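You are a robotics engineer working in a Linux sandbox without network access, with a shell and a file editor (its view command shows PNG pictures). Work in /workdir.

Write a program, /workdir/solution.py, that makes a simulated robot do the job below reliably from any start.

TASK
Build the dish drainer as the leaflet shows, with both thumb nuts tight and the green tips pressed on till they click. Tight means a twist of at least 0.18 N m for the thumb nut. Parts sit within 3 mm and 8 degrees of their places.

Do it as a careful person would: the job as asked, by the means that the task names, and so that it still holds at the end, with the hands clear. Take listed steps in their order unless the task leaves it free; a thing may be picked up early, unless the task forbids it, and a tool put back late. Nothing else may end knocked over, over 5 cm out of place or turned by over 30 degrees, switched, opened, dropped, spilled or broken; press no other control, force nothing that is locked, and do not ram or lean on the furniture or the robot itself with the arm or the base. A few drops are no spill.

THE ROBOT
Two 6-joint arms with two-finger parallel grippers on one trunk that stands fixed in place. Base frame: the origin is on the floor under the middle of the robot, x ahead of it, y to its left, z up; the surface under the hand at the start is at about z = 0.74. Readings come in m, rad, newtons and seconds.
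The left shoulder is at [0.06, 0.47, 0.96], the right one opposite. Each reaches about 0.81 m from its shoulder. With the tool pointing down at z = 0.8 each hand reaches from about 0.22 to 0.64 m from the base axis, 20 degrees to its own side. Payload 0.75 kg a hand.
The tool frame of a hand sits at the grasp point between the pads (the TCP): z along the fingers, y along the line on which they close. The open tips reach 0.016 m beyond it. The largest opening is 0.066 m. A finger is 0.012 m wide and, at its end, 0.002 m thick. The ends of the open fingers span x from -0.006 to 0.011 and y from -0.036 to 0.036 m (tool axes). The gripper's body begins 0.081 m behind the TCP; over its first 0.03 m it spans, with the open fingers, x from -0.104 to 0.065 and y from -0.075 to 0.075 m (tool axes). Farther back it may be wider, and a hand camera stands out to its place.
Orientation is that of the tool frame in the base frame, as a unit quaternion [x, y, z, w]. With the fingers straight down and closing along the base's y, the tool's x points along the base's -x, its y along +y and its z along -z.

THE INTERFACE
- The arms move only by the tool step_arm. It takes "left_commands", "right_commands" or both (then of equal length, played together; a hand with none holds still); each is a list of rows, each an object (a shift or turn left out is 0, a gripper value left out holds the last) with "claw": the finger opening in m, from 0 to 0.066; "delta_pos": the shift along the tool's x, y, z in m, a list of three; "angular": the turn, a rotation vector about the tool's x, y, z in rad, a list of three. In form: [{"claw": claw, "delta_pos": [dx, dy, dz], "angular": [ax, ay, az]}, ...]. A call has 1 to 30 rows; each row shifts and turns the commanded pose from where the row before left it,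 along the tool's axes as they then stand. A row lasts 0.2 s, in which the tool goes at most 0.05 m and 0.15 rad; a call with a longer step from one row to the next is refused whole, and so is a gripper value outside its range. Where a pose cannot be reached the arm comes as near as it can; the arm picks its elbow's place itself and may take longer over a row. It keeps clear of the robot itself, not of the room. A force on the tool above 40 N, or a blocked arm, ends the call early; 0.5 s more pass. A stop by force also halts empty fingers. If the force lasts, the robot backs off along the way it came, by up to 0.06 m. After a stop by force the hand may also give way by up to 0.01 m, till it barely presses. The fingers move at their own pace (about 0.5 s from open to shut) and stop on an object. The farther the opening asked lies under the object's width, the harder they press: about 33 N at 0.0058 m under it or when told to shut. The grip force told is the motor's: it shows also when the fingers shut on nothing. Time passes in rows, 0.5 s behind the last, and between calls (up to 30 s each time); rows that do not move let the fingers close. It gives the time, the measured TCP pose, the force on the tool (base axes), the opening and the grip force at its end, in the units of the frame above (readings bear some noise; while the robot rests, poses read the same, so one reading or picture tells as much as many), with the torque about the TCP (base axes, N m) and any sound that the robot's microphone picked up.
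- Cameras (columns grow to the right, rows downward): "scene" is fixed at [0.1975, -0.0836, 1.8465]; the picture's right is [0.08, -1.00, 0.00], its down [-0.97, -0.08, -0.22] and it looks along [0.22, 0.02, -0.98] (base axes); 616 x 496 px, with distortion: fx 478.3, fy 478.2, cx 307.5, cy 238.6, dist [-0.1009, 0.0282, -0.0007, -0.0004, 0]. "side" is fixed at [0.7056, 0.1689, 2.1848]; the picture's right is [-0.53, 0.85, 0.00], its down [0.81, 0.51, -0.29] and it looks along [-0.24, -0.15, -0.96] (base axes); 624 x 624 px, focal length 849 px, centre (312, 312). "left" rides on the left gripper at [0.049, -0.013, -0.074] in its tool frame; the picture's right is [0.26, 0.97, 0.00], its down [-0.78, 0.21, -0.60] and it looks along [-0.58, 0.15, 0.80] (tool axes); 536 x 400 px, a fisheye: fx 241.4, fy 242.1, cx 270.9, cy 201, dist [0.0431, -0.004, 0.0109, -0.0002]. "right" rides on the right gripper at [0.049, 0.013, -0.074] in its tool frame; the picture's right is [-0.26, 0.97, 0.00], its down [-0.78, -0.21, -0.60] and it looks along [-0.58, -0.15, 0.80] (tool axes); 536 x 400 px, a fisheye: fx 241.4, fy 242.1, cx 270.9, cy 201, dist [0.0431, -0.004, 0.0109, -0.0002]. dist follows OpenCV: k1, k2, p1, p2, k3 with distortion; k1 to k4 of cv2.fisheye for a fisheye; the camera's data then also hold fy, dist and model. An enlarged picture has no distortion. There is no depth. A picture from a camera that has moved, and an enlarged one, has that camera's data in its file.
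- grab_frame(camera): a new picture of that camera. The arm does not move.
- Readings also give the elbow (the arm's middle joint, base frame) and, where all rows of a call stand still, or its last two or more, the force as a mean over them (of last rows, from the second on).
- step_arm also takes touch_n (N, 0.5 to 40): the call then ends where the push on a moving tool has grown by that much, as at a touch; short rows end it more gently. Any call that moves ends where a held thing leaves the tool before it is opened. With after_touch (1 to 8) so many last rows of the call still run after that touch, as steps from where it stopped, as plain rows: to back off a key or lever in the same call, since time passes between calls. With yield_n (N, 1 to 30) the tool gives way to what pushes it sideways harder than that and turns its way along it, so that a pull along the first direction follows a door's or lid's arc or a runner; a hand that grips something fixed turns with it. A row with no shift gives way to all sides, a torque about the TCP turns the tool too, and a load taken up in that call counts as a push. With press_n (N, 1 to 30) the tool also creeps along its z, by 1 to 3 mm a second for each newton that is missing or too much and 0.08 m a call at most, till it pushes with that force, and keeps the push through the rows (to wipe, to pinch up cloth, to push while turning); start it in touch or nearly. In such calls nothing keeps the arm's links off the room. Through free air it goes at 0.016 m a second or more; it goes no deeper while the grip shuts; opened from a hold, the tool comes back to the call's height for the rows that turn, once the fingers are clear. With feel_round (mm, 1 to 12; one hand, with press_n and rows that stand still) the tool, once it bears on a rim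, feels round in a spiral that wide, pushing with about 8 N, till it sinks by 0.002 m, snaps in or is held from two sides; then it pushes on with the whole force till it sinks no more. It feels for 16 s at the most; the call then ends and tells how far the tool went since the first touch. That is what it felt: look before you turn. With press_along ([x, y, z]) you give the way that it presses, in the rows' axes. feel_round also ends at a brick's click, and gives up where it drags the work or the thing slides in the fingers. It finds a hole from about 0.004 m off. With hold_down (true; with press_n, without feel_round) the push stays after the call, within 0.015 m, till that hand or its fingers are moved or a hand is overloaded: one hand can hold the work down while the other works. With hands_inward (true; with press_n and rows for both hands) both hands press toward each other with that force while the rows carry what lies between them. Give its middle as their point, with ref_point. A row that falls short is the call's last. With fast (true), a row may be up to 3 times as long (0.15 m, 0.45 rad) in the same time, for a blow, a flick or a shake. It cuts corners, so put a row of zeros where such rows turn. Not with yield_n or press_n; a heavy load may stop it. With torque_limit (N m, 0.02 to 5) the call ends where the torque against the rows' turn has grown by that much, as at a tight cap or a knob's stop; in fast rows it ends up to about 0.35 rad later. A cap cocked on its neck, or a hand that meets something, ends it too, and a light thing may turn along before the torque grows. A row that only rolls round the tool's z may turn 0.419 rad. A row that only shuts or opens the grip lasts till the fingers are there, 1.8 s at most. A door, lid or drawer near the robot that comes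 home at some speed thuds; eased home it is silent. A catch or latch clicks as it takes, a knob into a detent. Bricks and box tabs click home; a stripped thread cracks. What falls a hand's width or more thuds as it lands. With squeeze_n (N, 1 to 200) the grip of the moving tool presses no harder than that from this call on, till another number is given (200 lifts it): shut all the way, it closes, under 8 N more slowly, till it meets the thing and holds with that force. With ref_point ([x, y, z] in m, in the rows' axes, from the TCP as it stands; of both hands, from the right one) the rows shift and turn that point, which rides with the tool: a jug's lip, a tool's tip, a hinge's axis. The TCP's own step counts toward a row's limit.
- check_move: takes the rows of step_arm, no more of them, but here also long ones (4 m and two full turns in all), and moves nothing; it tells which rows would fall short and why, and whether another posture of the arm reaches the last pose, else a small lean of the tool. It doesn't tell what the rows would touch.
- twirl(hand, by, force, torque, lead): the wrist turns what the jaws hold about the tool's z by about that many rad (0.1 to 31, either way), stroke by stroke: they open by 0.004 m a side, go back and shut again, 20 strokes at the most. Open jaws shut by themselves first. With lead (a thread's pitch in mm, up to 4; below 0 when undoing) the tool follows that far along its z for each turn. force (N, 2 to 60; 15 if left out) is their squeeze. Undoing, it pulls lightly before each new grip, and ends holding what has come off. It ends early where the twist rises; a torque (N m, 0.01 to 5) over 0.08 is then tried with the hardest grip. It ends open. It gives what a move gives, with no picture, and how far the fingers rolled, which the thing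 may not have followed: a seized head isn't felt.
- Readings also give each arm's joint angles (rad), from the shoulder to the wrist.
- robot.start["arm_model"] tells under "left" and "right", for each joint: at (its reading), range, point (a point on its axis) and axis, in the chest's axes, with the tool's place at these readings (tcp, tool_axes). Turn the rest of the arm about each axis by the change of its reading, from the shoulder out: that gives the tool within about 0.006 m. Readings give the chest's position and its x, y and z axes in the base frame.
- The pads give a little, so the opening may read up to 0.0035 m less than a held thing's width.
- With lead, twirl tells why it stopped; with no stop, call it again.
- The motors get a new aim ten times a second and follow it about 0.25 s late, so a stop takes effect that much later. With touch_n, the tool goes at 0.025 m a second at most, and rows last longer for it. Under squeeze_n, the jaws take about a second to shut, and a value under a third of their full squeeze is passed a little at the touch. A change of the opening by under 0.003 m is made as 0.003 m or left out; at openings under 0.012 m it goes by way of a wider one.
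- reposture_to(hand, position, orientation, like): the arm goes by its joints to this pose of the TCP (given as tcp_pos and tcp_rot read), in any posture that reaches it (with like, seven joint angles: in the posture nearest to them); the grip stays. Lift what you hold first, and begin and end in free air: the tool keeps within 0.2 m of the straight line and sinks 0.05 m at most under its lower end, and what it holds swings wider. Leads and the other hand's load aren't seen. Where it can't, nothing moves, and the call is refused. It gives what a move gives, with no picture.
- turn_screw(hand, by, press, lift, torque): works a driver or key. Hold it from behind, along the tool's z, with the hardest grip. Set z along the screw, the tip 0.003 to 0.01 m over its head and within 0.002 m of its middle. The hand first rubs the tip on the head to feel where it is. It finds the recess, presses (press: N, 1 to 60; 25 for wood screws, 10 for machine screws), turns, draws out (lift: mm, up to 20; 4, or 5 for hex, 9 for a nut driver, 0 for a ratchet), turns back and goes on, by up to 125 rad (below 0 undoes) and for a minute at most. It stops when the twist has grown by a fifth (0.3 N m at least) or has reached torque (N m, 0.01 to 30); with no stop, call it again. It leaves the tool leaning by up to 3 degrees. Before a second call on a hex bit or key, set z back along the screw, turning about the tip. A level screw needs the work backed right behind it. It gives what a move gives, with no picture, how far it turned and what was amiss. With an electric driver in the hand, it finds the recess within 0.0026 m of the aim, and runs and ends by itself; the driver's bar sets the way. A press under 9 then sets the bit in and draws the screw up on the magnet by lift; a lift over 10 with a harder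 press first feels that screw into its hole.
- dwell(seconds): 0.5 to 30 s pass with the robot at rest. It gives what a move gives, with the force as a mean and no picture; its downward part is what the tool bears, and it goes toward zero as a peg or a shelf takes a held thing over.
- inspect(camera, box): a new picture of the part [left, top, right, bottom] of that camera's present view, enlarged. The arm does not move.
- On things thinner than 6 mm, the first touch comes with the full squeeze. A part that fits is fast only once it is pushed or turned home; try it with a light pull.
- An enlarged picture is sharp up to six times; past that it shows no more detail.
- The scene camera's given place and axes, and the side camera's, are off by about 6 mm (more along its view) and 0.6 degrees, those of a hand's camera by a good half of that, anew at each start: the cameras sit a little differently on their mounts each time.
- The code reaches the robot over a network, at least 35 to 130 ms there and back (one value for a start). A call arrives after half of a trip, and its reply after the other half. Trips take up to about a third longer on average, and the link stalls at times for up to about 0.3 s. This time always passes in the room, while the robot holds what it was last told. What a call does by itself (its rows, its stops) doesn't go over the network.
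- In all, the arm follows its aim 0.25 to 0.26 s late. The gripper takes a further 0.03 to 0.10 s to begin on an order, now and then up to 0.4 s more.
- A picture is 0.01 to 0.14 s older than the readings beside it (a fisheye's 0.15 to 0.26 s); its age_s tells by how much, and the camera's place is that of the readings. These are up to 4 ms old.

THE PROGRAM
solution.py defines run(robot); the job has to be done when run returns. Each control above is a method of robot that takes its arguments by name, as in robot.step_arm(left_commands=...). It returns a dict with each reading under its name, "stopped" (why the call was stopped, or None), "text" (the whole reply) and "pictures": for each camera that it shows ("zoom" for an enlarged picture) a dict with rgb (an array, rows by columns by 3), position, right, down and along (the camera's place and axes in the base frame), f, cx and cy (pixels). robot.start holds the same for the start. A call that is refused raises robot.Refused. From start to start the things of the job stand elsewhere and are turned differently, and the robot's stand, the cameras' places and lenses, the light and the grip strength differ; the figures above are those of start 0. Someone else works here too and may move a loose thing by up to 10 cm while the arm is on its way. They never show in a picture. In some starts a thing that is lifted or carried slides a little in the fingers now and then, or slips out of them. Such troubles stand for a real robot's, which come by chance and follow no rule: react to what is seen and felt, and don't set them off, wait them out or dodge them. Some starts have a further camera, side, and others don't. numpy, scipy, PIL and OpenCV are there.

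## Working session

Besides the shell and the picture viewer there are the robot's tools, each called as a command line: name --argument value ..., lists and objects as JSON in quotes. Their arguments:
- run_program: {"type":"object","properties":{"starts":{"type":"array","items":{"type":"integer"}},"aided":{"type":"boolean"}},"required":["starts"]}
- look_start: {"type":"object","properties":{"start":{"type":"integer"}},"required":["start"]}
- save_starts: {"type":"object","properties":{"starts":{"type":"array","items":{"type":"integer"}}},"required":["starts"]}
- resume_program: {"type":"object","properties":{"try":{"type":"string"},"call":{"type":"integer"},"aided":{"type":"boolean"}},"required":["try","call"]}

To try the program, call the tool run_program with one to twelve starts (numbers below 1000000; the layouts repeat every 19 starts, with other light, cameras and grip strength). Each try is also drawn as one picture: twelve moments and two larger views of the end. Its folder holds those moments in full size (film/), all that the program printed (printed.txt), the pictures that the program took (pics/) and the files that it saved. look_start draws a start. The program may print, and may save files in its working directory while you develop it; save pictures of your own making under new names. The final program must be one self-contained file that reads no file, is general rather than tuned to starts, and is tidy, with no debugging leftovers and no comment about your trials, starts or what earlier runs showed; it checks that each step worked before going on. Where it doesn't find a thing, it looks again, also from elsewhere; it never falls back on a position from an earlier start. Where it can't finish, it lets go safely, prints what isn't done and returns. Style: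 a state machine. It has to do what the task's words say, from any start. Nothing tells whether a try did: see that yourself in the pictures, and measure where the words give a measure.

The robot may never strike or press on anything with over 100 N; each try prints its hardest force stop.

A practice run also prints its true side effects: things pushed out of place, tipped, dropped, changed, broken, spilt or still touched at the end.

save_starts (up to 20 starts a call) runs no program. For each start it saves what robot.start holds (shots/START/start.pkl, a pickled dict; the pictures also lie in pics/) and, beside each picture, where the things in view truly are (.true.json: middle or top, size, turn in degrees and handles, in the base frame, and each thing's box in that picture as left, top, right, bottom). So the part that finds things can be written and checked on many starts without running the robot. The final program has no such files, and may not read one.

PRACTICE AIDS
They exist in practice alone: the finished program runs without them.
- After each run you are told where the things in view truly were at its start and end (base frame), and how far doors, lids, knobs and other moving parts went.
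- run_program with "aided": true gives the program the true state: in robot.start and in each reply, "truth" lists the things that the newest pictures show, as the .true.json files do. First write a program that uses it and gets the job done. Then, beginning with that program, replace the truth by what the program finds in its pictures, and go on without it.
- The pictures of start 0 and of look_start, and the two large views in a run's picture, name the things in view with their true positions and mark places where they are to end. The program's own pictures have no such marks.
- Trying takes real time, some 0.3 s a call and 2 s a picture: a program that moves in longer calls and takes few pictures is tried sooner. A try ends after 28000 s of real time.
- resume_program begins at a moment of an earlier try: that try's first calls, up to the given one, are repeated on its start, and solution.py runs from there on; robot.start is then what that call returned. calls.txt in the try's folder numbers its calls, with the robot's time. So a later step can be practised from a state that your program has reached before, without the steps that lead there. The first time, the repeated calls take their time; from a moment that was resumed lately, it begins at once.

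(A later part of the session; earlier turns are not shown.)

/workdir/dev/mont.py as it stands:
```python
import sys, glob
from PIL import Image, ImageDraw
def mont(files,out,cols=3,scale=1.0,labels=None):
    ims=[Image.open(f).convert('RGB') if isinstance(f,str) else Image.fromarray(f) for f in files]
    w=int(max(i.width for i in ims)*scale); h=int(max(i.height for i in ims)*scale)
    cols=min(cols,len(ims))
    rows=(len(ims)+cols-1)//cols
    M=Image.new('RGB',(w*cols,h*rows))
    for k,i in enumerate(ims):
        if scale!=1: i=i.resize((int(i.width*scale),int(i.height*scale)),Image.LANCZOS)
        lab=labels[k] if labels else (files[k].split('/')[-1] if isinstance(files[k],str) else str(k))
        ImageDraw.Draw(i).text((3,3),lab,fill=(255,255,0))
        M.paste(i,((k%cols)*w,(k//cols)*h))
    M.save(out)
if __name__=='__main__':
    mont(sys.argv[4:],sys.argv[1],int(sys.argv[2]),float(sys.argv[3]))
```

View /workdir/pics/m.png

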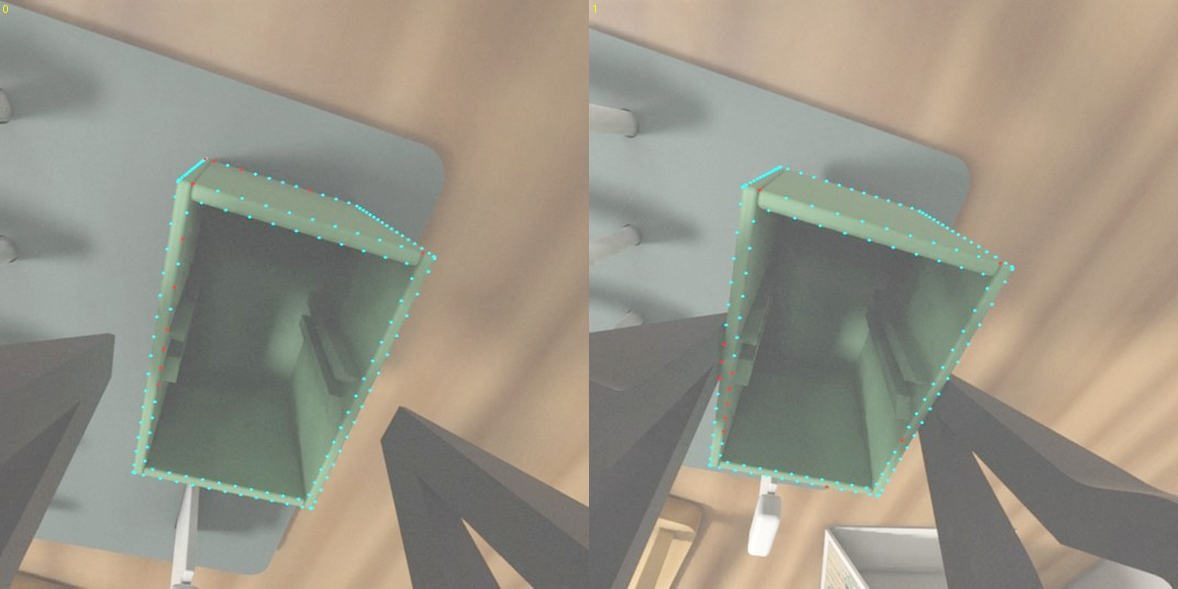

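```bash
cd /workdir; ls; ls src dev; wc -l src/*.py; cat dev/build.sh; cat dev/dbg.py; cat solution.py
```

```text
dev
pics
runs
shots
solution.py
src
start0
dev:
__pycache__
a1.pkl
a1.py
a2.py
a3.py
a4.py
build.sh
cam.py
dbg.py
dims.py
exp.py
fr.py
fr2.py
fr3.py
k1.py
kin0.py
layouts.pkl
lib.py
mont.py
o.sh
o1.py
o2.py
ov.py
s1.py
s2.py
s3.py
s4.py
s5.py
s6.py
s7.py
t1.py
t2.py
t3.py
t4.py
v0.py

src:
a_geom.py
b_shapes.py
c_parts.py
d_view.py
e_world.py
f_arm.py
g_kinds.py
h_job.py
   95 src/a_geom.py
  124 src/b_shapes.py
   64 src/c_parts.py
  160 src/d_view.py
  187 src/e_world.py
  248 src/f_arm.py
  145 src/g_kinds.py
  369 src/h_job.py
 1392 total
#!/bin/bash
cd /workdir; cat src/*.py > dev/lib.py; python3 -c "import sys,time; sys.path.insert(0,'dev'); t=time.time(); import lib; print('built',len(open('dev/lib.py').read().splitlines()),'lines, import %.1fs'%(time.time()-t))"
import sys; sys.path.insert(0,'/workdir/dev')
import lib, numpy as np, cv2, pickle
from lib import *
from PIL import Image
from mont import mont
np.set_printoptions(precision=2, suppress=True, linewidth=170)
LAST={}
_fit=lib.fit_shape
def fit_spy(view,shape,T,hulls,about,spread,rng):
    r=_fit(view,shape,T,hulls,about,spread,rng)
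    LAST.update(view=view,shape=shape,T=T,hulls=hulls,about=about,r=r,S=spread)
    return r
lib.fit_shape=fit_spy
def overlay(im,view,shape,T,hulls=(),col=None,sc=1):
    o=Outline(view,shape,T,hulls)
    if not len(o.uv): return im
    off,cl=o.offsets(2.5)
    for u,d,c in zip(o.uv,off,cl):
        u=(u+.5)*sc-.5
        cv2.circle(im,(int(u[0]*16),int(u[1]*16)),13,col or ((0,255,255) if abs(d)<1 and c>.25 else (255,0,0)),-1,cv2.LINE_AA,4)
    return im
def canvas(view,sc=1):
    return np.ascontiguousarray(cv2.resize(view.rgb.astype(np.uint8),None,fx=sc,fy=sc,interpolation=cv2.INTER_CUBIC))
def last_overlay(im=None,sc=1):
    L=LAST; im=canvas(L['view'],sc) if im is None else im
    T=L['T'] if L['r'] is None else twisted(L['T'],L['r'][0],L['about'])
    return overlay(im,L['view'],L['shape'],T,L['hulls'],sc=sc)
def last_text():
    r=LAST['r']
    return 'none' if r is None else 'sh %.2f n %d d %s %s'%(r[2],r[3],(r[0][:3]*1e3).round(1),(r[0][3:]/DEG).round(1))
def xyy(T): return '(%.1f %.1f %.1f | %.2f tilt %.2f)'%(*(T[:3,3]*1e3),yaw_of(T)/DEG,np.arccos(min(1,abs(T[2,2])))/DEG)
class Rec:
    def __init__(s,robot): s.r=robot; s.start=robot.start; s.Refused=robot.Refused; s.log=[('start',{},robot.start)]; s.n=0; s.last=robot.start
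    def __getattr__(s,k):
        f=getattr(s.r,k)
        def g(**kw):
            r=f(**kw); s.log.append((k,kw,r)); s.n+=1
            if 'clock' in r: s.last=r
            x=[l for l in r.get('text','').splitlines() if not l.startswith(('left','right','clock','chest','stops so far'))] if k not in('inspect','grab_frame') else []
            if x: lib.note('  TEXT',k,x,[q for q in r if not q.startswith(('left','right','clock','chest')) and q not in('stopped','text','pictures')])
            return r
        return g
    def mark(s,*a): s.log.append(('mark',a,None))
    def save(s): pickle.dump(s.log,open('log.pkl','wb'))
def facing(tilt=0,yaw=0): return Rz(yaw*DEG)@Ry(-tilt*DEG)@DOWN
LAY={'L':[('hoop%d'%k,'HOOP',mm(-90+44*k,-60,-15)) for k in range(5)]+[('cup','CUP',mm(-55,80,0)),('div','DIVIDER',mm(59.5,79.5,-15,Rz(np.pi/2)@Ry(-2.5*DEG)))],
 'R':[('peg%d'%k,'PEG',mm(-85,-95+62*k,-15)) for k in range(4)]+[('tip%d'%k,'TIP',mm(-28,-105+58*k,0)) for k in range(4)]+[('post0','POST',mm(30,40,-15)),('post1','POST',mm(30,100,-15)),('nut0','NUT',mm(30,-100,0)),('nut1','NUT',mm(30,-35,0)),('rail','RAIL',mm(90,0,8,Rz(np.pi/2)))]}
def setup(robot):
    w=World(); A={s:Arm(robot,w,s) for s in('left','right')}
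    p=robot.start['pictures']['scene']; cam=w.add(Body('scene',None,None,camera_pose(p)),spreads((6,6,9),.6)); v=View(p,cam); B={}
    for n,sh,y,z in(('base',BASE,0,765),('L',TRAY,320,760),('R',TRAY,-320,760)):
        if n!='base': y+=B['base'].T[1,3]/MM
        B[n]=w.add(Body(n,sh,None,mm(450,y,z,Rz(-np.pi/2))),spreads((60,60,.3),(.02,.02,7)))
        w.observe(v,B[n],need=.3); w.loosen(B[n],spreads((4,4,0),(0,0,.5)))
    for t in LAY:
        for n,sh,T in LAY[t]: B[n]=w.add(Body(n,getattr(lib,sh),B[t],T),spreads((2,2,.2),(1,1,2)))
    return w,A,B

class Lab:
    def __init__(s,robot):
        s.robot=Rec(robot); s.w,s.A,s.B=setup(s.robot); s.f=open('out.txt','w'); s.ims=[]; s.L,s.R=s.A['left'],s.A['right']
    def P(s,*a): print('%.0f'%s.robot.last['clock'],*a,file=s.f,flush=True)
    def see(s,a,names,zoom=None,slack=None,keep=True):
        v=a.look(zoom); im=canvas(v)
        for n in names:
            ok=s.w.observe(v,s.B[n],.4,slack if n==names[-1] else None); last_overlay(im)
            if keep or not ok: s.P(a.side,n,ok,last_text(),xyy(s.B[n].pose()))
        if keep: s.ims.append(im)
    def at(s,a,pt,dist,tilt,yaw):
        R=facing(tilt,yaw); T=pose(pt-R[:,2]*dist,R)
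        if a.reading_for(T) is None: return False
        a.go(T,rest=2); return True
    def calib(s,a):
        g=a.sign; b=s.B['base'].pose()[:3,3]; t='L' if g>0 else 'R'
        for dx,dy,d,ti,ya in((.02,.06,.2,25,-30*g),(0,.1,.17,0,50*g),(0,.08,.17,15,-80*g),(.0,.03,.15,35,-45*g)):
            if s.at(a,b+[dx,dy*g,0],d,ti,ya): s.see(a,['base'],keep=False)
        for ti,ya in((30,0),(0,0)):
            if s.at(a,s.B[t].pose()[:3,3]+[.02,0,0],.22,ti,ya): s.see(a,[t],keep=False)
    def pts(s,n): return at(s.B[n].pose(),s.B[n].shape.edges[:,:3])
    def end(s):
        s.robot.save()
        for k in range(0,len(s.ims),12): mont(s.ims[k:k+12],'m%d.png'%(k//12),4,.9)

import os,glob,traceback,time
class Dev:
    """Runs the job's states with logging, overlays and resumable snapshots."""
    def __init__(s,robot,resume=None):
        s.robot=Rec(robot); s.f=open('out.txt','w'); s.ims=[]; s.n0=0; lib.note=s.P; s.keep=True
        os.makedirs('snap',exist_ok=True); os.makedirs('ov',exist_ok=True); s.nim=0
        s.no=int(os.getcwd().split('start')[-1].split('_')[0].split('-')[0])
        if resume:
            if isinstance(resume,list): resume=next(r for r in resume if r[0].split('start')[1].split('_')[0]==str(s.no))
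            run,n=resume; s.job,s.state=pickle.load(open('/workdir/runs/%s/snap/%04d.pkl'%(run,n),'rb')); s.n0=n; s.bind(s.robot)
            for b in s.job.world.slots:
                if isinstance(b,Part): b.kind=next(k for k in vars(lib).values() if isinstance(k,Kind) and k.name==b.name); b.shape=b.kind.shape
                elif isinstance(b,Body) and b.name in('base','tray'): b.shape=BASE if b.name=='base' else TRAY
            for a,b in zip(s.job.parts,make_parts(s.job.base,*s.job.trays.values())):
                if not hasattr(a,'holder'):
                    a.holder=s.job.base if b.holder is s.job.base else s.job.parts[{'thumb nut':s.job.parts.index(a)-3,'divider':5,'tip':s.job.parts.index(a)-4}[a.name]]
                    if not a.fitted: a.seat=b.seat
                a.seat[2,3]=b.seat[2,3]
                if a.fitted: a.T[2,3]=b.seat[2,3]
        else: s.job=Job(s.robot); s.state='survey'
        obs=World.observe
        def spy(w,view,body,need=.5,slack=None,**k):
            ok=obs(w,view,body,need,slack,**k); name='%03d'%s.nim; s.nim+=1
            s.P('  see',name,view.camera.name[0],body.name,'OK' if ok else 'NO',last_text())
            cv2.imwrite('ov/%s.jpg'%name,last_overlay()[...,::-1],[1,88]); return ok
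        World.observe=spy
    def bind(s,r):
        s.job.robot=r
        for a in s.job.arms.values(): a.robot=r
    def P(s,*a): print('%.0f'%s.robot.last['clock'],*[('%.4g'%x if isinstance(x,float) else x) for x in a],file=s.f,flush=True)
    def snap(s,name):
        n=s.n0+s.robot.n; s.bind(None); pickle.dump((s.job,name),open('snap/%04d.pkl'%n,'wb')); s.bind(s.robot)
        s.P('== call',n,name,getattr(s.job.part,'name',''))
    def go(s,until=lambda job,name:False):
        state=getattr(s.job,s.state) if s.state else None
        while state:
            s.state=state.__name__; s.snap(s.state)
            if until(s.job,s.state): return
            state=s.job.step(state) if hasattr(s.job,'step') else state()
        s.state=None; s.snap(None)
    def guard(s,f):
        try: f()
        except Exception: s.P(traceback.format_exc()[-900:])

def tw(A,B,p=None): return twist_between(A,B,A[:3,3] if p is None else p)*[1e3,1e3,1e3,57.3,57.3,57.3]
import sys; sys.path.insert(0,'/workdir/dev')
from dbg import *
def run(robot):
    d=Dev(robot,[('026_start0',549),('021_start3',118)]); d.guard(d.go)
```

```bash
cd /workdir; cat src/a_geom.py src/b_shapes.py src/c_parts.py
```

```text
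import itertools

import cv2
import numpy as np
from scipy.spatial import ConvexHull
from scipy.spatial.transform import Rotation

# ---------------------------------------------------------------- geometry

MM = 1e-3
DEG = np.pi / 180
UP = np.array([0., 0., 1.])


def rot(v):
    return Rotation.from_rotvec(v).as_matrix()


def rotvec(R):
    return Rotation.from_matrix(R).as_rotvec()


def Rx(a):
    c, s = np.cos(a), np.sin(a)
    return np.array([[1, 0, 0], [0, c, -s], [0, s, c]])


def Ry(a):
    c, s = np.cos(a), np.sin(a)
    return np.array([[c, 0, s], [0, 1, 0], [-s, 0, c]])


def Rz(a):
    c, s = np.cos(a), np.sin(a)
    return np.array([[c, -s, 0], [s, c, 0], [0, 0, 1]])


def pose(p=(0, 0, 0), R=None):
    T = np.eye(4)
    T[:3, 3] = p
    if R is not None:
        T[:3, :3] = R
    return T


def mm(x=0., y=0., z=0., R=None):
    """A pose whose shift is given in millimetres."""
    return pose(np.array([x, y, z]) * MM, R)


def inv(T):
    return pose(-T[:3, :3].T @ T[:3, 3], T[:3, :3].T)


def at(T, points):
    return np.asarray(points, float) @ T[:3, :3].T + T[:3, 3]


def norm(v):
    return np.linalg.norm(v, axis=-1)


def unit(v):
    return v / np.maximum(norm(v), 1e-12)[..., None]


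def yaw_of(T):
    return np.arctan2(T[1, 0], T[0, 0])


def wrap(angle, period=2 * np.pi):
    return (angle + period / 2) % period - period / 2


def twisted(T, twist, about):
    """T shifted by twist[:3] and turned by twist[3:] about a point."""
    return pose(about + twist[:3], rot(twist[3:])) @ pose(-about) @ T


def twist_between(A, B, about):
    D = B @ inv(A)
    return np.r_[at(D, about) - about, rotvec(D[:3, :3])]


def blend(A, B, share):
    return twisted(A, share * twist_between(A, B, A[:3, 3]), A[:3, 3])


def line(A, B, pace):
    """Poses from A to B, no farther apart than the pace."""
    twist = twist_between(A, B, A[:3, 3])
    count = int(max(norm(twist[:3]), .25 * norm(twist[3:])) / pace) + 1
    return [blend(A, B, (k + 1) / count) for k in range(count)]


# ---------------------------------------------------------------- shapes (mm)

# Colours as (log red/green, log blue/green).
WOOD, TEAL, GREEN, GREY = (.25, -.45), (-.17, -.05), (-.42, -.46), (.02, -.02)
SMOOTH, CREASE, RIM = 0, 1, 2


class Shape:
    """A body's visible edges (points with their faces' normals), its convex pieces and points on those."""

    def __init__(self, edges=np.zeros((0, 16)), hulls=(), skin=np.zeros((0, 3))):
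        self.edges, self.hulls, self.skin = edges, list(hulls), skin

    def __add__(self, other):
        return Shape(np.vstack([self.edges, other.edges]), self.hulls + other.hulls,
                     np.vstack([self.skin, other.skin]))

    def moved(self, T):
        edges = self.edges.copy()
        edges[:, :12] = (edges[:, :12].reshape(-1, 3) @ T[:3, :3].T).reshape(-1, 12)
        edges[:, :3] += T[:3, 3]
        return Shape(edges, [hull @ inv(T) for hull in self.hulls], at(T, self.skin))

    def showing(self, keep):
        return Shape(self.edges[keep], self.hulls, self.skin)

    def distance(self, points):
        """No more than the distance from each point to the shape."""
        return np.min([(planes[:, :3] @ points.T + planes[:, 3:]).max(0) for planes in self.hulls], 0)


def join(shapes):
    return sum(shapes, Shape())


def disc(radius, z, n=36):
    a = np.arange(n) * 2 * np.pi / n
    return np.stack([radius * np.cos(a), radius * np.sin(a), np.full(n, z)], 1)


def oblong(width, depth, radius, z, n=4):
    ring = []
    for k, (sx, sy) in enumerate([(1, 1), (-1, 1), (-1, -1), (1, -1)]):
        for a in (k + np.linspace(0, 1, n if radius else 1)) * np.pi / 2:
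            ring.append([sx * (width / 2 - radius) + radius * np.cos(a),
                         sy * (depth / 2 - radius) + radius * np.sin(a), z])
    return np.array(ring)


def edge_points(starts, ends, faces_a, faces_b, colour, step, kind=None):
    rows = []
    for a, b, na, nb in zip(*(np.reshape(x, (-1, 3)) for x in (starts, ends, faces_a, faces_b))):
        length = norm(b - a)
        count = max(1, round(length / step))
        sort = kind or (CREASE if na @ nb < .5 else SMOOTH)
        for t in (np.arange(count) + .5) / count:
            rows.append(np.r_[(a + t * (b - a)) * MM, unit(b - a), na, nb, sort,
                              min(1., length / count / step), colour])
    return np.array(rows)


def solid(points):
    """A convex piece that only hides things or stands in the way."""
    hull = ConvexHull(np.reshape(points, (-1, 3)) * MM)
    corners = hull.points[hull.simplices]
    shares = np.linspace(0, 1, int(np.ptp(hull.points, axis=0).max() / (8 * MM)) + 2)[:, None, None, None]
    skin = (shares * corners + (1 - shares) * np.roll(corners, 1, 1)).reshape(-1, 3)
    skin = skin[np.unique(np.floor(skin / (7 * MM)), axis=0, return_index=True)[1]]
    return Shape(hulls=[np.unique(hull.equations.round(6), axis=0)], skin=np.vstack([hull.points, skin]))


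def block(width, depth, low, high):
    return solid([oblong(width, depth, 0, low), oblong(width, depth, 0, high)])


def loft(rings, colour, step=3., convex=True):
    """The skin over a stack of rings, closed at both ends."""
    rings = np.array(rings, float)
    ahead = np.roll(rings, -1, 1)
    sides = unit(np.cross(ahead[1:] - rings[:-1], rings[1:] - ahead[:-1]))
    caps = [np.tile(unit(np.cross(r, np.roll(r, -1, 0)).sum(0)), (1, len(r), 1)) for r in rings[[0, -1]]]
    faces = np.concatenate([-caps[0], sides, caps[1]])
    edges = np.vstack([edge_points(rings[:-1], rings[1:], np.roll(sides, 1, 1), sides, colour, step),
                       edge_points(rings, ahead, faces[:-1], faces[1:], colour, step)])
    stride = max(1, rings.shape[1] // 12)
    return Shape(edges) + (solid(rings[:, ::stride]) if convex else Shape())


def lathe(profile, colour, step=3.):
    return loft([disc(r, z) for r, z in profile], colour, step)


def bevelled(width, depth, low, high, radius, colour, step=3.):
    insets = [(.9, low), (.3, low + .3 * radius), (0, low + radius),
              (0, high - radius), (.3, high - .3 * radius), (.9, high)]
    rings = [oblong(width - 2 * k * radius, depth - 2 * k * radius, (1 - k) * radius, z) for k, z in insets]
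    return loft(rings, colour, step, convex=False) + block(width - radius / 2, depth - radius / 2, low, high)


def rim(ring, hole, colour, step=3.):
    """The border of a lit top face, round a hole or round the outside."""
    ahead = np.roll(ring, -1, 0)
    wall = unit(np.cross(ahead - ring, UP)) * (-1 if hole else 1)
    return Shape(edge_points(ring, ahead, np.tile(UP, (len(ring), 1)), wall, colour, step, RIM))


def pierces(hulls, eye, points, margin):
    """Which of the sight lines from the eye to the points pass through a convex piece."""
    hit = np.zeros(len(points), bool)
    for planes in hulls:
        start = planes[:, :3] @ eye + planes[:, 3] - margin
        rate = (points - eye) @ planes[:, :3].T
        t = -start / np.where(np.abs(rate) < 1e-12, 1e-12, rate)
        enter = np.where(rate < 0, t, 0).max(1)
        leave = np.where(rate >= 0, t, 1).min(1)
        hit |= np.maximum(enter, 0) < np.minimum(leave, 1)
    return hit


def gap(a, b, T):
    """No more than the distance between two shapes, with b at the pose T in a's frame."""
    return min(a.distance(at(T, b.skin)).min(), b.distance(at(inv(T), a.skin)).min())


# The boards' frames lie in their top faces: x to the robot's right, y away from it.
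POST_HOLES = {'left': (-150, 85), 'right': (35, 85)}
HOOP_PLACES = [(u, -30) for u in (-5, -40, -75, -110, -145)]
PEG_HOLES = [(50, -15), (130, -15), (50, -82), (130, -82)]
POCKET = (115, 66)


def make_base():
    holes = [disc(4.55, 0, 16) + (u, v + side, 0) for u, v in HOOP_PLACES for side in (-45, 45)]
    holes += [disc(7.3, 0, 20) + (*place, 0) for place in PEG_HOLES]
    holes += [oblong(14.6, 14.6, 0, 0) + (*place, 0) for place in POST_HOLES.values()]
    return (join(rim(ring, True, WOOD, 2.5) for ring in holes)
            + rim(oblong(77, 57, 0, 0) + (*POCKET, 0), True, WOOD, 6)
            + rim(oblong(340, 220, 12, 0), False, WOOD, 9) + block(336, 216, -25, -1))


def make_tray(width=230, depth=270, r=12):
    return loft([oblong(width, depth, r, z) for z in (-20, 0)], TEAL, 8, convex=False) + block(width - 4, depth - 4, -20, -1)


def make_peg(r=7, shoulder=100, rs=4., top=112):
    return lathe([(r, 0), (r, shoulder)], WOOD, 4) + lathe([(rs, shoulder), (rs, top)], WOOD)


def make_post(w=14, bevel=1., shoulder=125, rs=3, top=146):
    return bevelled(w, w, 0, shoulder, bevel, WOOD, 4) + lathe([(rs, shoulder), (rs, top)], GREY)


def make_rail(length=215, w=24, h=12, r=5.5, hole=4.1):
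    return (loft([oblong(length, w, r, 0), oblong(length, w, r, h)], WOOD, 5)
            + join(rim(disc(hole, h, 16) + (x, 0, 0), True, WOOD, 1.5) for x in (-92.5, 92.5)))


def make_nut(r=14, h=18, rt=12.2, hs=16.2):
    return lathe([(r, 0), (r, hs), (rt, h)], GREY)


def make_tip(r=9.6, hs=19.6, rt=5.2, h=23):
    return lathe([(r, 0), (r, hs), (rt, h)], GREEN, 2)


def make_cup(w=75.8, d=55.8, h=80, wall=2.8, r=.6):
    outside = loft([oblong(w, d, r, 0), oblong(w, d, r, h)], GREEN, 5)
    return outside + rim(oblong(w - 2 * wall, d - 2 * wall, 0, h), True, GREEN, 5)


def make_divider(w=48.6, t=4, h=87, tw=36, tt=12, tl=86.5, top=100, bevel=2.5):
    return loft([oblong(t, w, 0, 0), oblong(t, w, 0, h)], GREY, 4) + bevelled(tt, tw, tl, top, bevel, GREY)


def make_hoop(r=4, half=45, bar=88.3, bend=18, sw=12, sl=44, sh=16, bevel=2.6):
    arc = np.linspace(0, np.pi / 2, 6)
    path = [(-half, 0, 0)] + [(bend * (1 - np.cos(a)) - half, bar - bend * (1 - np.sin(a)), a) for a in arc]
    path.append((-sl / 2, bar, np.pi / 2))
    tube = loft([disc(r, 0, 24) @ Rx(-a).T + (0, y, z) for y, z, a in path], GREY, 4, convex=False)
    tube += block(1.6 * r, 1.6 * r, 0, bar - bend).moved(mm(y=-half))
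    tube += solid([(x, y, z) for x in (-r, r) for y, z, _ in path[1:]])
    return tube + tube.moved(mm(R=Rz(np.pi))) + bevelled(sw, sl, bar - sh / 2, bar + sh / 2, bevel, GREEN)


BASE, TRAY, PEG, POST, RAIL = make_base(), make_tray(), make_peg(), make_post(), make_rail()
NUT, TIP, CUP, DIVIDER, HOOP = make_nut(), make_tip(), make_cup(), make_divider(), make_hoop()
```

```bash
cd /workdir; cat src/d_view.py src/e_world.py
```

```text
# ---------------------------------------------------------------- pictures

def camera_pose(picture):
    u, _, vt = np.linalg.svd(np.array([picture[k] for k in ('right', 'down', 'along')], float).T)
    return pose(picture['position'], u @ vt)


class View:
    """A picture with its lens. Points and twists are in the camera's frame."""

    def __init__(self, picture, camera):
        self.camera = camera
        self.rgb = np.asarray(picture['rgb'], np.float32)
        self.size = np.array(self.rgb.shape[1::-1])
        self.focal = np.array([picture['f'], picture.get('fy', picture['f'])])
        self.centre = np.array([picture['cx'], picture['cy']])
        self.model, self.dist = picture.get('model'), picture.get('dist')
        self.blurred = {}

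    def pixels(self, points):
        xy, z = points[..., :2], points[..., 2:]
        if self.model == 'fisheye':
            r = np.maximum(norm(xy)[..., None], 1e-12)
            angle = np.arctan2(r, z)
            xy = xy * angle * np.polyval([*self.dist[3::-1], 1], angle ** 2) / r
        else:
            xy = xy / np.maximum(z, 1e-3)
            if self.model:
                k1, k2, p1, p2, k3 = self.dist
                r2 = np.minimum(norm(xy)[..., None] ** 2, 1.)
                xy = xy * (np.polyval([k3, k2, k1, 1], r2) + 2 * (xy @ [p2, p1])[..., None]) + r2 * [p2, p1]
        return xy * self.focal + self.centre

    def shows(self, uv, border=4):
        inside = np.all((uv > border) & (uv < self.size - 1 - border), -1)
        if self.model == 'fisheye':
            inside &= norm(uv - self.centre) < .51 * self.size[0] - border
        return inside

    def colours(self, uv, blur):
        if blur not in self.blurred:
            self.blurred[blur] = cv2.GaussianBlur(self.rgb, (0, 0), blur)
        uv = uv.astype(np.float32)
        return cv2.remap(self.blurred[blur], uv[..., 0], uv[..., 1], cv2.INTER_LINEAR,
                         borderMode=cv2.BORDER_REPLICATE)


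def likeness(rgb, colour):
    """How well pixels match a colour, from 0 to 1, whatever their brightness."""
    chroma = np.log((rgb[..., ::2] + 4) / (rgb[..., 1:2] + 4))
    return np.exp(-(norm(chroma - colour) / .3) ** 4)


def strength(step, lit):
    """The size of steps in colour. Lit faces' borders count by their drop in brightness alone."""
    mean = step.mean(-1)
    return np.where(lit[:, None], mean, np.hypot(mean, 1.5 * norm(step - mean[..., None])))


class Outline:
    """The edges of a shape that a view should show, with the shape at T before the camera."""

    def __init__(self, view, shape, T, hulls):
        self.view = view
        eye = inv(T)[:3, 3]
        E = shape.edges
        facing = np.stack([((eye - E[:, :3]) * E[:, k:k + 3]).sum(1) > 0 for k in (6, 9)], 1)
        border = facing[:, 0] != facing[:, 1]
        keep = np.where(E[:, 12] == RIM, facing[:, 0], border | (facing[:, 0] & (E[:, 12] == CREASE)))
        E, border = E[keep], border[keep]
        points = at(T, E[:, :3])
        uv = view.pixels(points)
        keep = view.shows(uv)
        keep[keep] = ~(pierces(shape.hulls, eye, E[keep, :3], -.5 * MM)
                       | pierces(hulls, np.zeros(3), points[keep], .3 * MM))
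        E, border, self.points, self.uv = E[keep], border[keep], points[keep], uv[keep]
        self.lit, self.colour = E[:, 12] == RIM, E[:, 14:]
        self.border = border & ~self.lit
        self.weight = E[:, 13] * np.where(border | self.lit, 1, .3)
        outward = np.where(self.lit[:, None], E[:, 9:12], E[:, 6:9] + E[:, 9:12])
        along, across = (view.pixels(self.points + 1e-4 * d @ T[:3, :3].T) - self.uv for d in (E[:, 3:6], outward))
        normal = unit(along[:, ::-1] * [1, -1])
        self.normal = normal * np.where((across * normal).sum(1) < 0, -1, 1)[:, None]

    def jacobian(self, about):
        """How far each edge moves outward, in pixels, with a twist about a point."""
        slope = np.stack([((self.view.pixels(self.points + d) - self.uv) * self.normal).sum(1)
                          for d in 1e-5 * np.eye(3)], 1) / 1e-5
        return np.hstack([slope, np.cross(self.points - about, slope)])

    def colour_fit(self, inner, outer, pick):
        match, beyond = (likeness(c, self.colour[pick, None]) for c in (inner, outer))
        return (.15 + .85 * match) * (1 - .45 * beyond * self.border[pick, None])

    def rate(self, twists, about, blur):
        """How well the picture bears out each of these twists of the shape, from 0 to 1."""
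        total = np.cumsum(self.weight)
        pick = np.searchsorted(total, (np.arange(70) + .5) / 70 * total[-1])
        points, reach = self.points[pick, None], (1 + blur) * self.normal[pick, None]
        lever = np.cross(twists[:, 3:], points - about)
        uv = self.view.pixels(points + twists[:, :3] + lever + .5 * np.cross(twists[:, 3:], lever))
        inner, outer = self.view.colours(uv - reach, blur), self.view.colours(uv + reach, blur)
        contrast = strength(inner - outer, self.lit[pick]) / (np.maximum(inner, outer).mean(-1) + 15)
        edge = np.tanh(np.maximum(contrast, 0) / .2) * self.colour_fit(inner, outer, pick)
        return (edge * self.view.shows(uv)).mean(0)

    def offsets(self, reach):
        """The distance in pixels to the likeliest edge near each point, and how clear that edge is."""
        s = np.arange(-reach - 3.5, reach + 3.6, .5)
        line = self.view.colours(self.uv[:, None] + s[:, None] * self.normal[:, None], .7)
        level = line.mean(-1)
        slope = strength(line[:, :-4] - line[:, 4:], self.lit)
        before, here, after = slope[:, 2:-4], slope[:, 3:-3], slope[:, 4:-2]
        offset = s[5:-5] + .25 * (before - after) / np.minimum(before - 2 * here + after, -1e-6)
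        clarity = here / (np.maximum(level[:, 1:-9], level[:, 9:-1]) + 15)
        clarity *= (here >= before) & (here > after) * (clarity > .025)
        clarity = np.minimum(clarity / .12, 1) * self.colour_fit(line[:, 1:-9], line[:, 9:-1], slice(None))
        best = np.arange(len(line)), (clarity * np.exp(-(np.clip(offset, -99, 99) / reach) ** 2)).argmax(1)
        return np.clip(offset[best], -99, 99), clarity[best]


def fit_shape(view, shape, T, hulls, about, spread, rng):
    """Fits a shape expected at T, within the covariance spread of twists about a point.

    Returns the twist found, its information matrix, the share of the outline that was
    confirmed and the length of that outline, or None if too little of the shape is in view.
    """
    outline = Outline(view, shape, T, hulls)
    if outline.weight.sum() < 5:
        return None
    spread = spread + 1e-12 * np.eye(6)
    root, firmness = np.linalg.cholesky(spread), np.linalg.inv(spread)
    doubt = np.percentile(norm(outline.jacobian(about) @ root), 75)
    guesses, width = np.zeros((1, 6)), 1.2
    while doubt * width > 1.5:
        count = int(np.clip(60 * doubt * width, 600, 8000))
        guesses = np.vstack([guesses, guesses[np.arange(count) % len(guesses)] + width * rng.normal(size=(count, 6))])
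        blur = float(np.clip(np.round(doubt * width / 8), 1, 5))
        score = outline.rate(guesses @ root.T, about, blur) - .003 * norm(guesses) ** 2
        guesses, width = guesses[np.argsort(-score)[:20]], width * .35
    twist = root @ guesses[0]
    noise = .25 * np.sqrt(max(1., view.focal[0] / 400))
    for reach in (6, 4, 3, 2.5, 2.5):
        outline = Outline(view, shape, twisted(T, twist, about), hulls)
        if outline.weight.sum() < 5:
            return None
        offset, clarity = outline.offsets(reach)
        J = outline.jacobian(about + twist[:3])
        trust = outline.weight * clarity / (noise ** 2 * max(1., outline.weight.sum() / 25))
        change = np.zeros(6)
        for k in range(5):
            tolerance = max(.5 * reach * .8 ** k, 3 * noise)
            w = trust / (1 + ((offset - J @ change) / tolerance) ** 2) ** 2
            info = J.T @ (J * w[:, None])
            change = np.linalg.solve(info + firmness, J.T @ (w * offset) - firmness @ twist)
        twist = np.r_[twist[:3] + change[:3], rotvec(rot(change[3:]) @ rot(twist[3:]))]
    confirmed = (np.abs(offset - J @ change) < 4 * noise) * np.minimum(2 * clarity, 1)
    return twist, info, confirmed @ outline.weight / outline.weight.sum(), outline.weight.sum()


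# ---------------------------------------------------------------- the arms' kinematics

UPPER_ARM, FOREARM, HAND = np.array([.05955, 0, .3]), .3, .1998
JOINT_LOW = np.array([-3., -1.75, .42, -3., -1.75, -3.])
JOINT_HIGH = np.array([3., 1.18, 2.9, 3., 2.12, 3.])
DOWN = np.diag([-1., 1., -1.])


def chain(shoulder, q):
    """The tool's pose, the joints' axes and a point on each axis."""
    waist = Rz(q[0])
    elbow = shoulder + waist @ Ry(q[1]) @ UPPER_ARM
    forearm = waist @ Ry(q[1] + q[2]) @ Rz(q[3])
    wrist = elbow + forearm[:, 2] * FOREARM
    R = forearm @ Ry(q[4]) @ Rz(q[5])
    axes = np.array([UP, waist[:, 1], waist[:, 1], forearm[:, 2], forearm[:, 1], R[:, 2]])
    return pose(wrist + R[:, 2] * HAND, R), axes, np.array([shoulder, shoulder, elbow, wrist, wrist, wrist])


def joint_twists(shoulder, q, about):
    _, axes, points = chain(shoulder, q)
    return np.vstack([np.cross(axes, about - points).T, axes.T])


def solve_joints(shoulder, T, near):
    """The joint angles nearest to the given ones that put the tool at T, or None."""
    wrist = T[:3, 3] - T[:3, 2] * HAND - shoulder
    upper, crank = norm(UPPER_ARM), np.arctan2(UPPER_ARM[0], UPPER_ARM[2])
    cosine = (wrist @ wrist - upper ** 2 - FOREARM ** 2) / (2 * upper * FOREARM)
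    if abs(cosine) > 1:
        return None
    bend = np.arccos(cosine)
    lift = np.arccos(wrist[2] / norm(wrist)) - np.arctan2(FOREARM * np.sin(bend), upper + FOREARM * cosine)
    waist = np.arctan2(wrist[1], wrist[0])
    R = (Rz(waist) @ Ry(lift + bend)).T @ T[:3, :3]
    q = np.array([waist, lift - crank, bend + crank, np.arctan2(R[1, 2], R[0, 2]),
                  np.arccos(np.clip(R[2, 2], -1, 1)), np.arctan2(R[2, 1], -R[2, 0])])
    flipped = q * [1, 1, 1, 1, -1, 1] + [0, 0, 0, np.pi, 0, np.pi]
    return min(wrap(q), wrap(flipped), key=lambda x: np.abs(x - near).sum() + 20 * np.any(np.abs(x) > 2.9))


def gravity_torques(shoulder, q):
    T, axes, points = chain(shoulder, q)
    links = [(1., (points[1] + points[2]) / 2, 2), (.8, (points[2] + points[3]) / 2, 3),
             (.9, .55 * points[3] + .45 * T[:3, 3], 6)]
    return sum(-9.8 * mass * (np.cross(centre - points, UP) * axes).sum(1) * (np.arange(6) < joints)
               for mass, centre, joints in links)


# ---------------------------------------------------------------- where everything is

def spreads(shift, turn):
    """Standard deviations of a pose, from millimetres and degrees."""
    return np.r_[np.broadcast_to(shift, 3) * MM, np.broadcast_to(turn, 3) * DEG]


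class Body:
    """A rigid thing at the pose T in its parent's frame: the room (None), another body or a hand."""

    def __init__(self, name, shape, parent, T):
        self.name, self.shape, self.parent, self.T = name, shape, parent, T

    def pose(self):
        return self.parent.pose() @ self.T if self.parent else self.T

    def outline(self):
        return self.shape

    def correct(self, change):
        self.T = self.T @ pose(change[:3], rot(change[3:]))

    def twists(self, about):
        T = self.pose()
        R = T[:3, :3]
        return np.block([[R, np.cross(R.T, about - T[:3, 3]).T], [np.zeros((3, 3)), R]])


class World:
    """One Kalman filter over the arms' reading errors, the cameras' mounts and all bodies' poses."""

    def __init__(self):
        self.slots, self.P = {}, np.zeros((0, 0))
        self.rng = np.random.default_rng(0)

    def add(self, item, spread):
        n = len(self.P)
        self.slots[item] = slice(n, n + len(spread))
        self.P = np.pad(self.P, (0, len(spread)))
        self.loosen(item, spread)
        return item

    def loosen(self, item, spread, frame=None):
        """Adds doubt about an item: along its own axes, or along and about those of another frame."""
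        root, slot = np.diag(spread), self.slots[item]
        if frame is not None:
            root = np.linalg.solve(item.twists(frame[:3, 3]), np.kron(np.eye(2), frame[:3, :3]) @ root)
        self.P[slot, slot] += root @ root.T

    def forget(self, item, spread):
        slot = self.slots[item]
        self.P[slot], self.P[:, slot] = 0, 0
        self.loosen(item, spread)

    def twists(self, item, about):
        """How the state moves an item, as twists about a point of the room."""
        G = np.zeros((6, len(self.P)))
        while item:
            G[:, self.slots[item]] = item.twists(about)
            item = item.parent
        return G

    def attach(self, body, parent):
        """Hands a body over to another parent, where it is."""
        T, slot = body.pose(), self.slots[body]
        F = np.eye(len(self.P))
        F[slot] = np.linalg.solve(body.twists(T[:3, 3]), self.twists(body, T[:3, 3]) - self.twists(parent, T[:3, 3]))
        self.P = F @ self.P @ F.T
        body.parent, body.T = parent, inv(parent.pose()) @ T if parent else T

    def children(self, item):
        return [body for body in self.slots if body.parent is item and body.shape]

    def put(self, body, parent, T, spread):
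        body.parent, body.T = parent, T
        self.forget(body, spread)

    def constrain(self, item, error, spread):
        """Takes in that an item's own pose is off by this error, known to within the spread."""
        slot = self.slots[item]
        gain = self.P[:, slot] @ np.linalg.inv(self.P[slot, slot] + np.diag(spread ** 2))
        self.P = self.P - gain @ self.P[slot]
        self.shift(gain @ error)

    def shift(self, change):
        for item, slot in self.slots.items():
            item.correct(change[slot])

    def relative(self, body, camera, about):
        """The body's pose before a camera, and how the state twists it about a point of that frame."""
        C = camera.pose()
        point = at(C, about)
        return inv(C) @ body.pose(), np.kron(np.eye(2), C[:3, :3].T) @ (self.twists(body, point) - self.twists(camera, point))

    def hiding(self, skip, camera):
        """The convex pieces of everything but these bodies, in a camera's frame."""
        C = camera.pose()
        frames = [(other.shape, inv(other.pose()) @ C) for other in self.slots if other not in skip and other.shape]
        return [hull @ T for shape, T in frames for hull in shape.hulls]

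    def clearance(self, movers, skip):
        """The least gap between these shapes, each at a pose, and the things in the room."""
        least = .05
        for other in self.slots:
            if other.shape and other not in skip:
                frame = inv(other.pose())
                low, high = other.shape.skin.min(0) - least, other.shape.skin.max(0) + least
                for shape, T in movers:
                    skin = at(frame @ T, shape.skin)
                    if np.all(skin.max(0) > low) and np.all(skin.min(0) < high):
                        least = min(least, gap(other.shape, shape, frame @ T))
        return least

    def observe(self, view, body, need=.5, slack=None, riders=()):
        """Looks for a body and what rides on it, and corrects the state if that share of the outline is there."""
        shape = body.outline()
        for rider in self.children(body):
            shape = shape.showing(rider.shape.distance(at(inv(rider.T), shape.edges[:, :3])) > 2 * MM)
        shape += join(rider.shape.moved(rider.T) for rider in riders)
        about = at(inv(view.camera.pose()) @ body.pose(), shape.edges[:, :3].mean(0))
        before = self.P.copy()
        if slack is not None:
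            self.loosen(body, *slack)
        T, G = self.relative(body, view.camera, about)
        S = G @ self.P @ G.T + 1e-12 * np.eye(6)
        found = fit_shape(view, shape, T, self.hiding([body, *riders], view.camera), about, S, self.rng)
        if found is None or found[2] < need:
            self.P = before
            return False
        twist, info = found[:2]
        seen, gain = twisted(T, twist, about), self.P @ np.linalg.solve(S, G).T
        for _ in range(3):
            self.shift(gain @ twist_between(inv(view.camera.pose()) @ body.pose(), seen, about))
        self.P = self.P - gain @ (S - np.linalg.solve(np.eye(6) + S @ info, S)) @ gain.T
        self.P = (self.P + self.P.T) / 2
        return True
```

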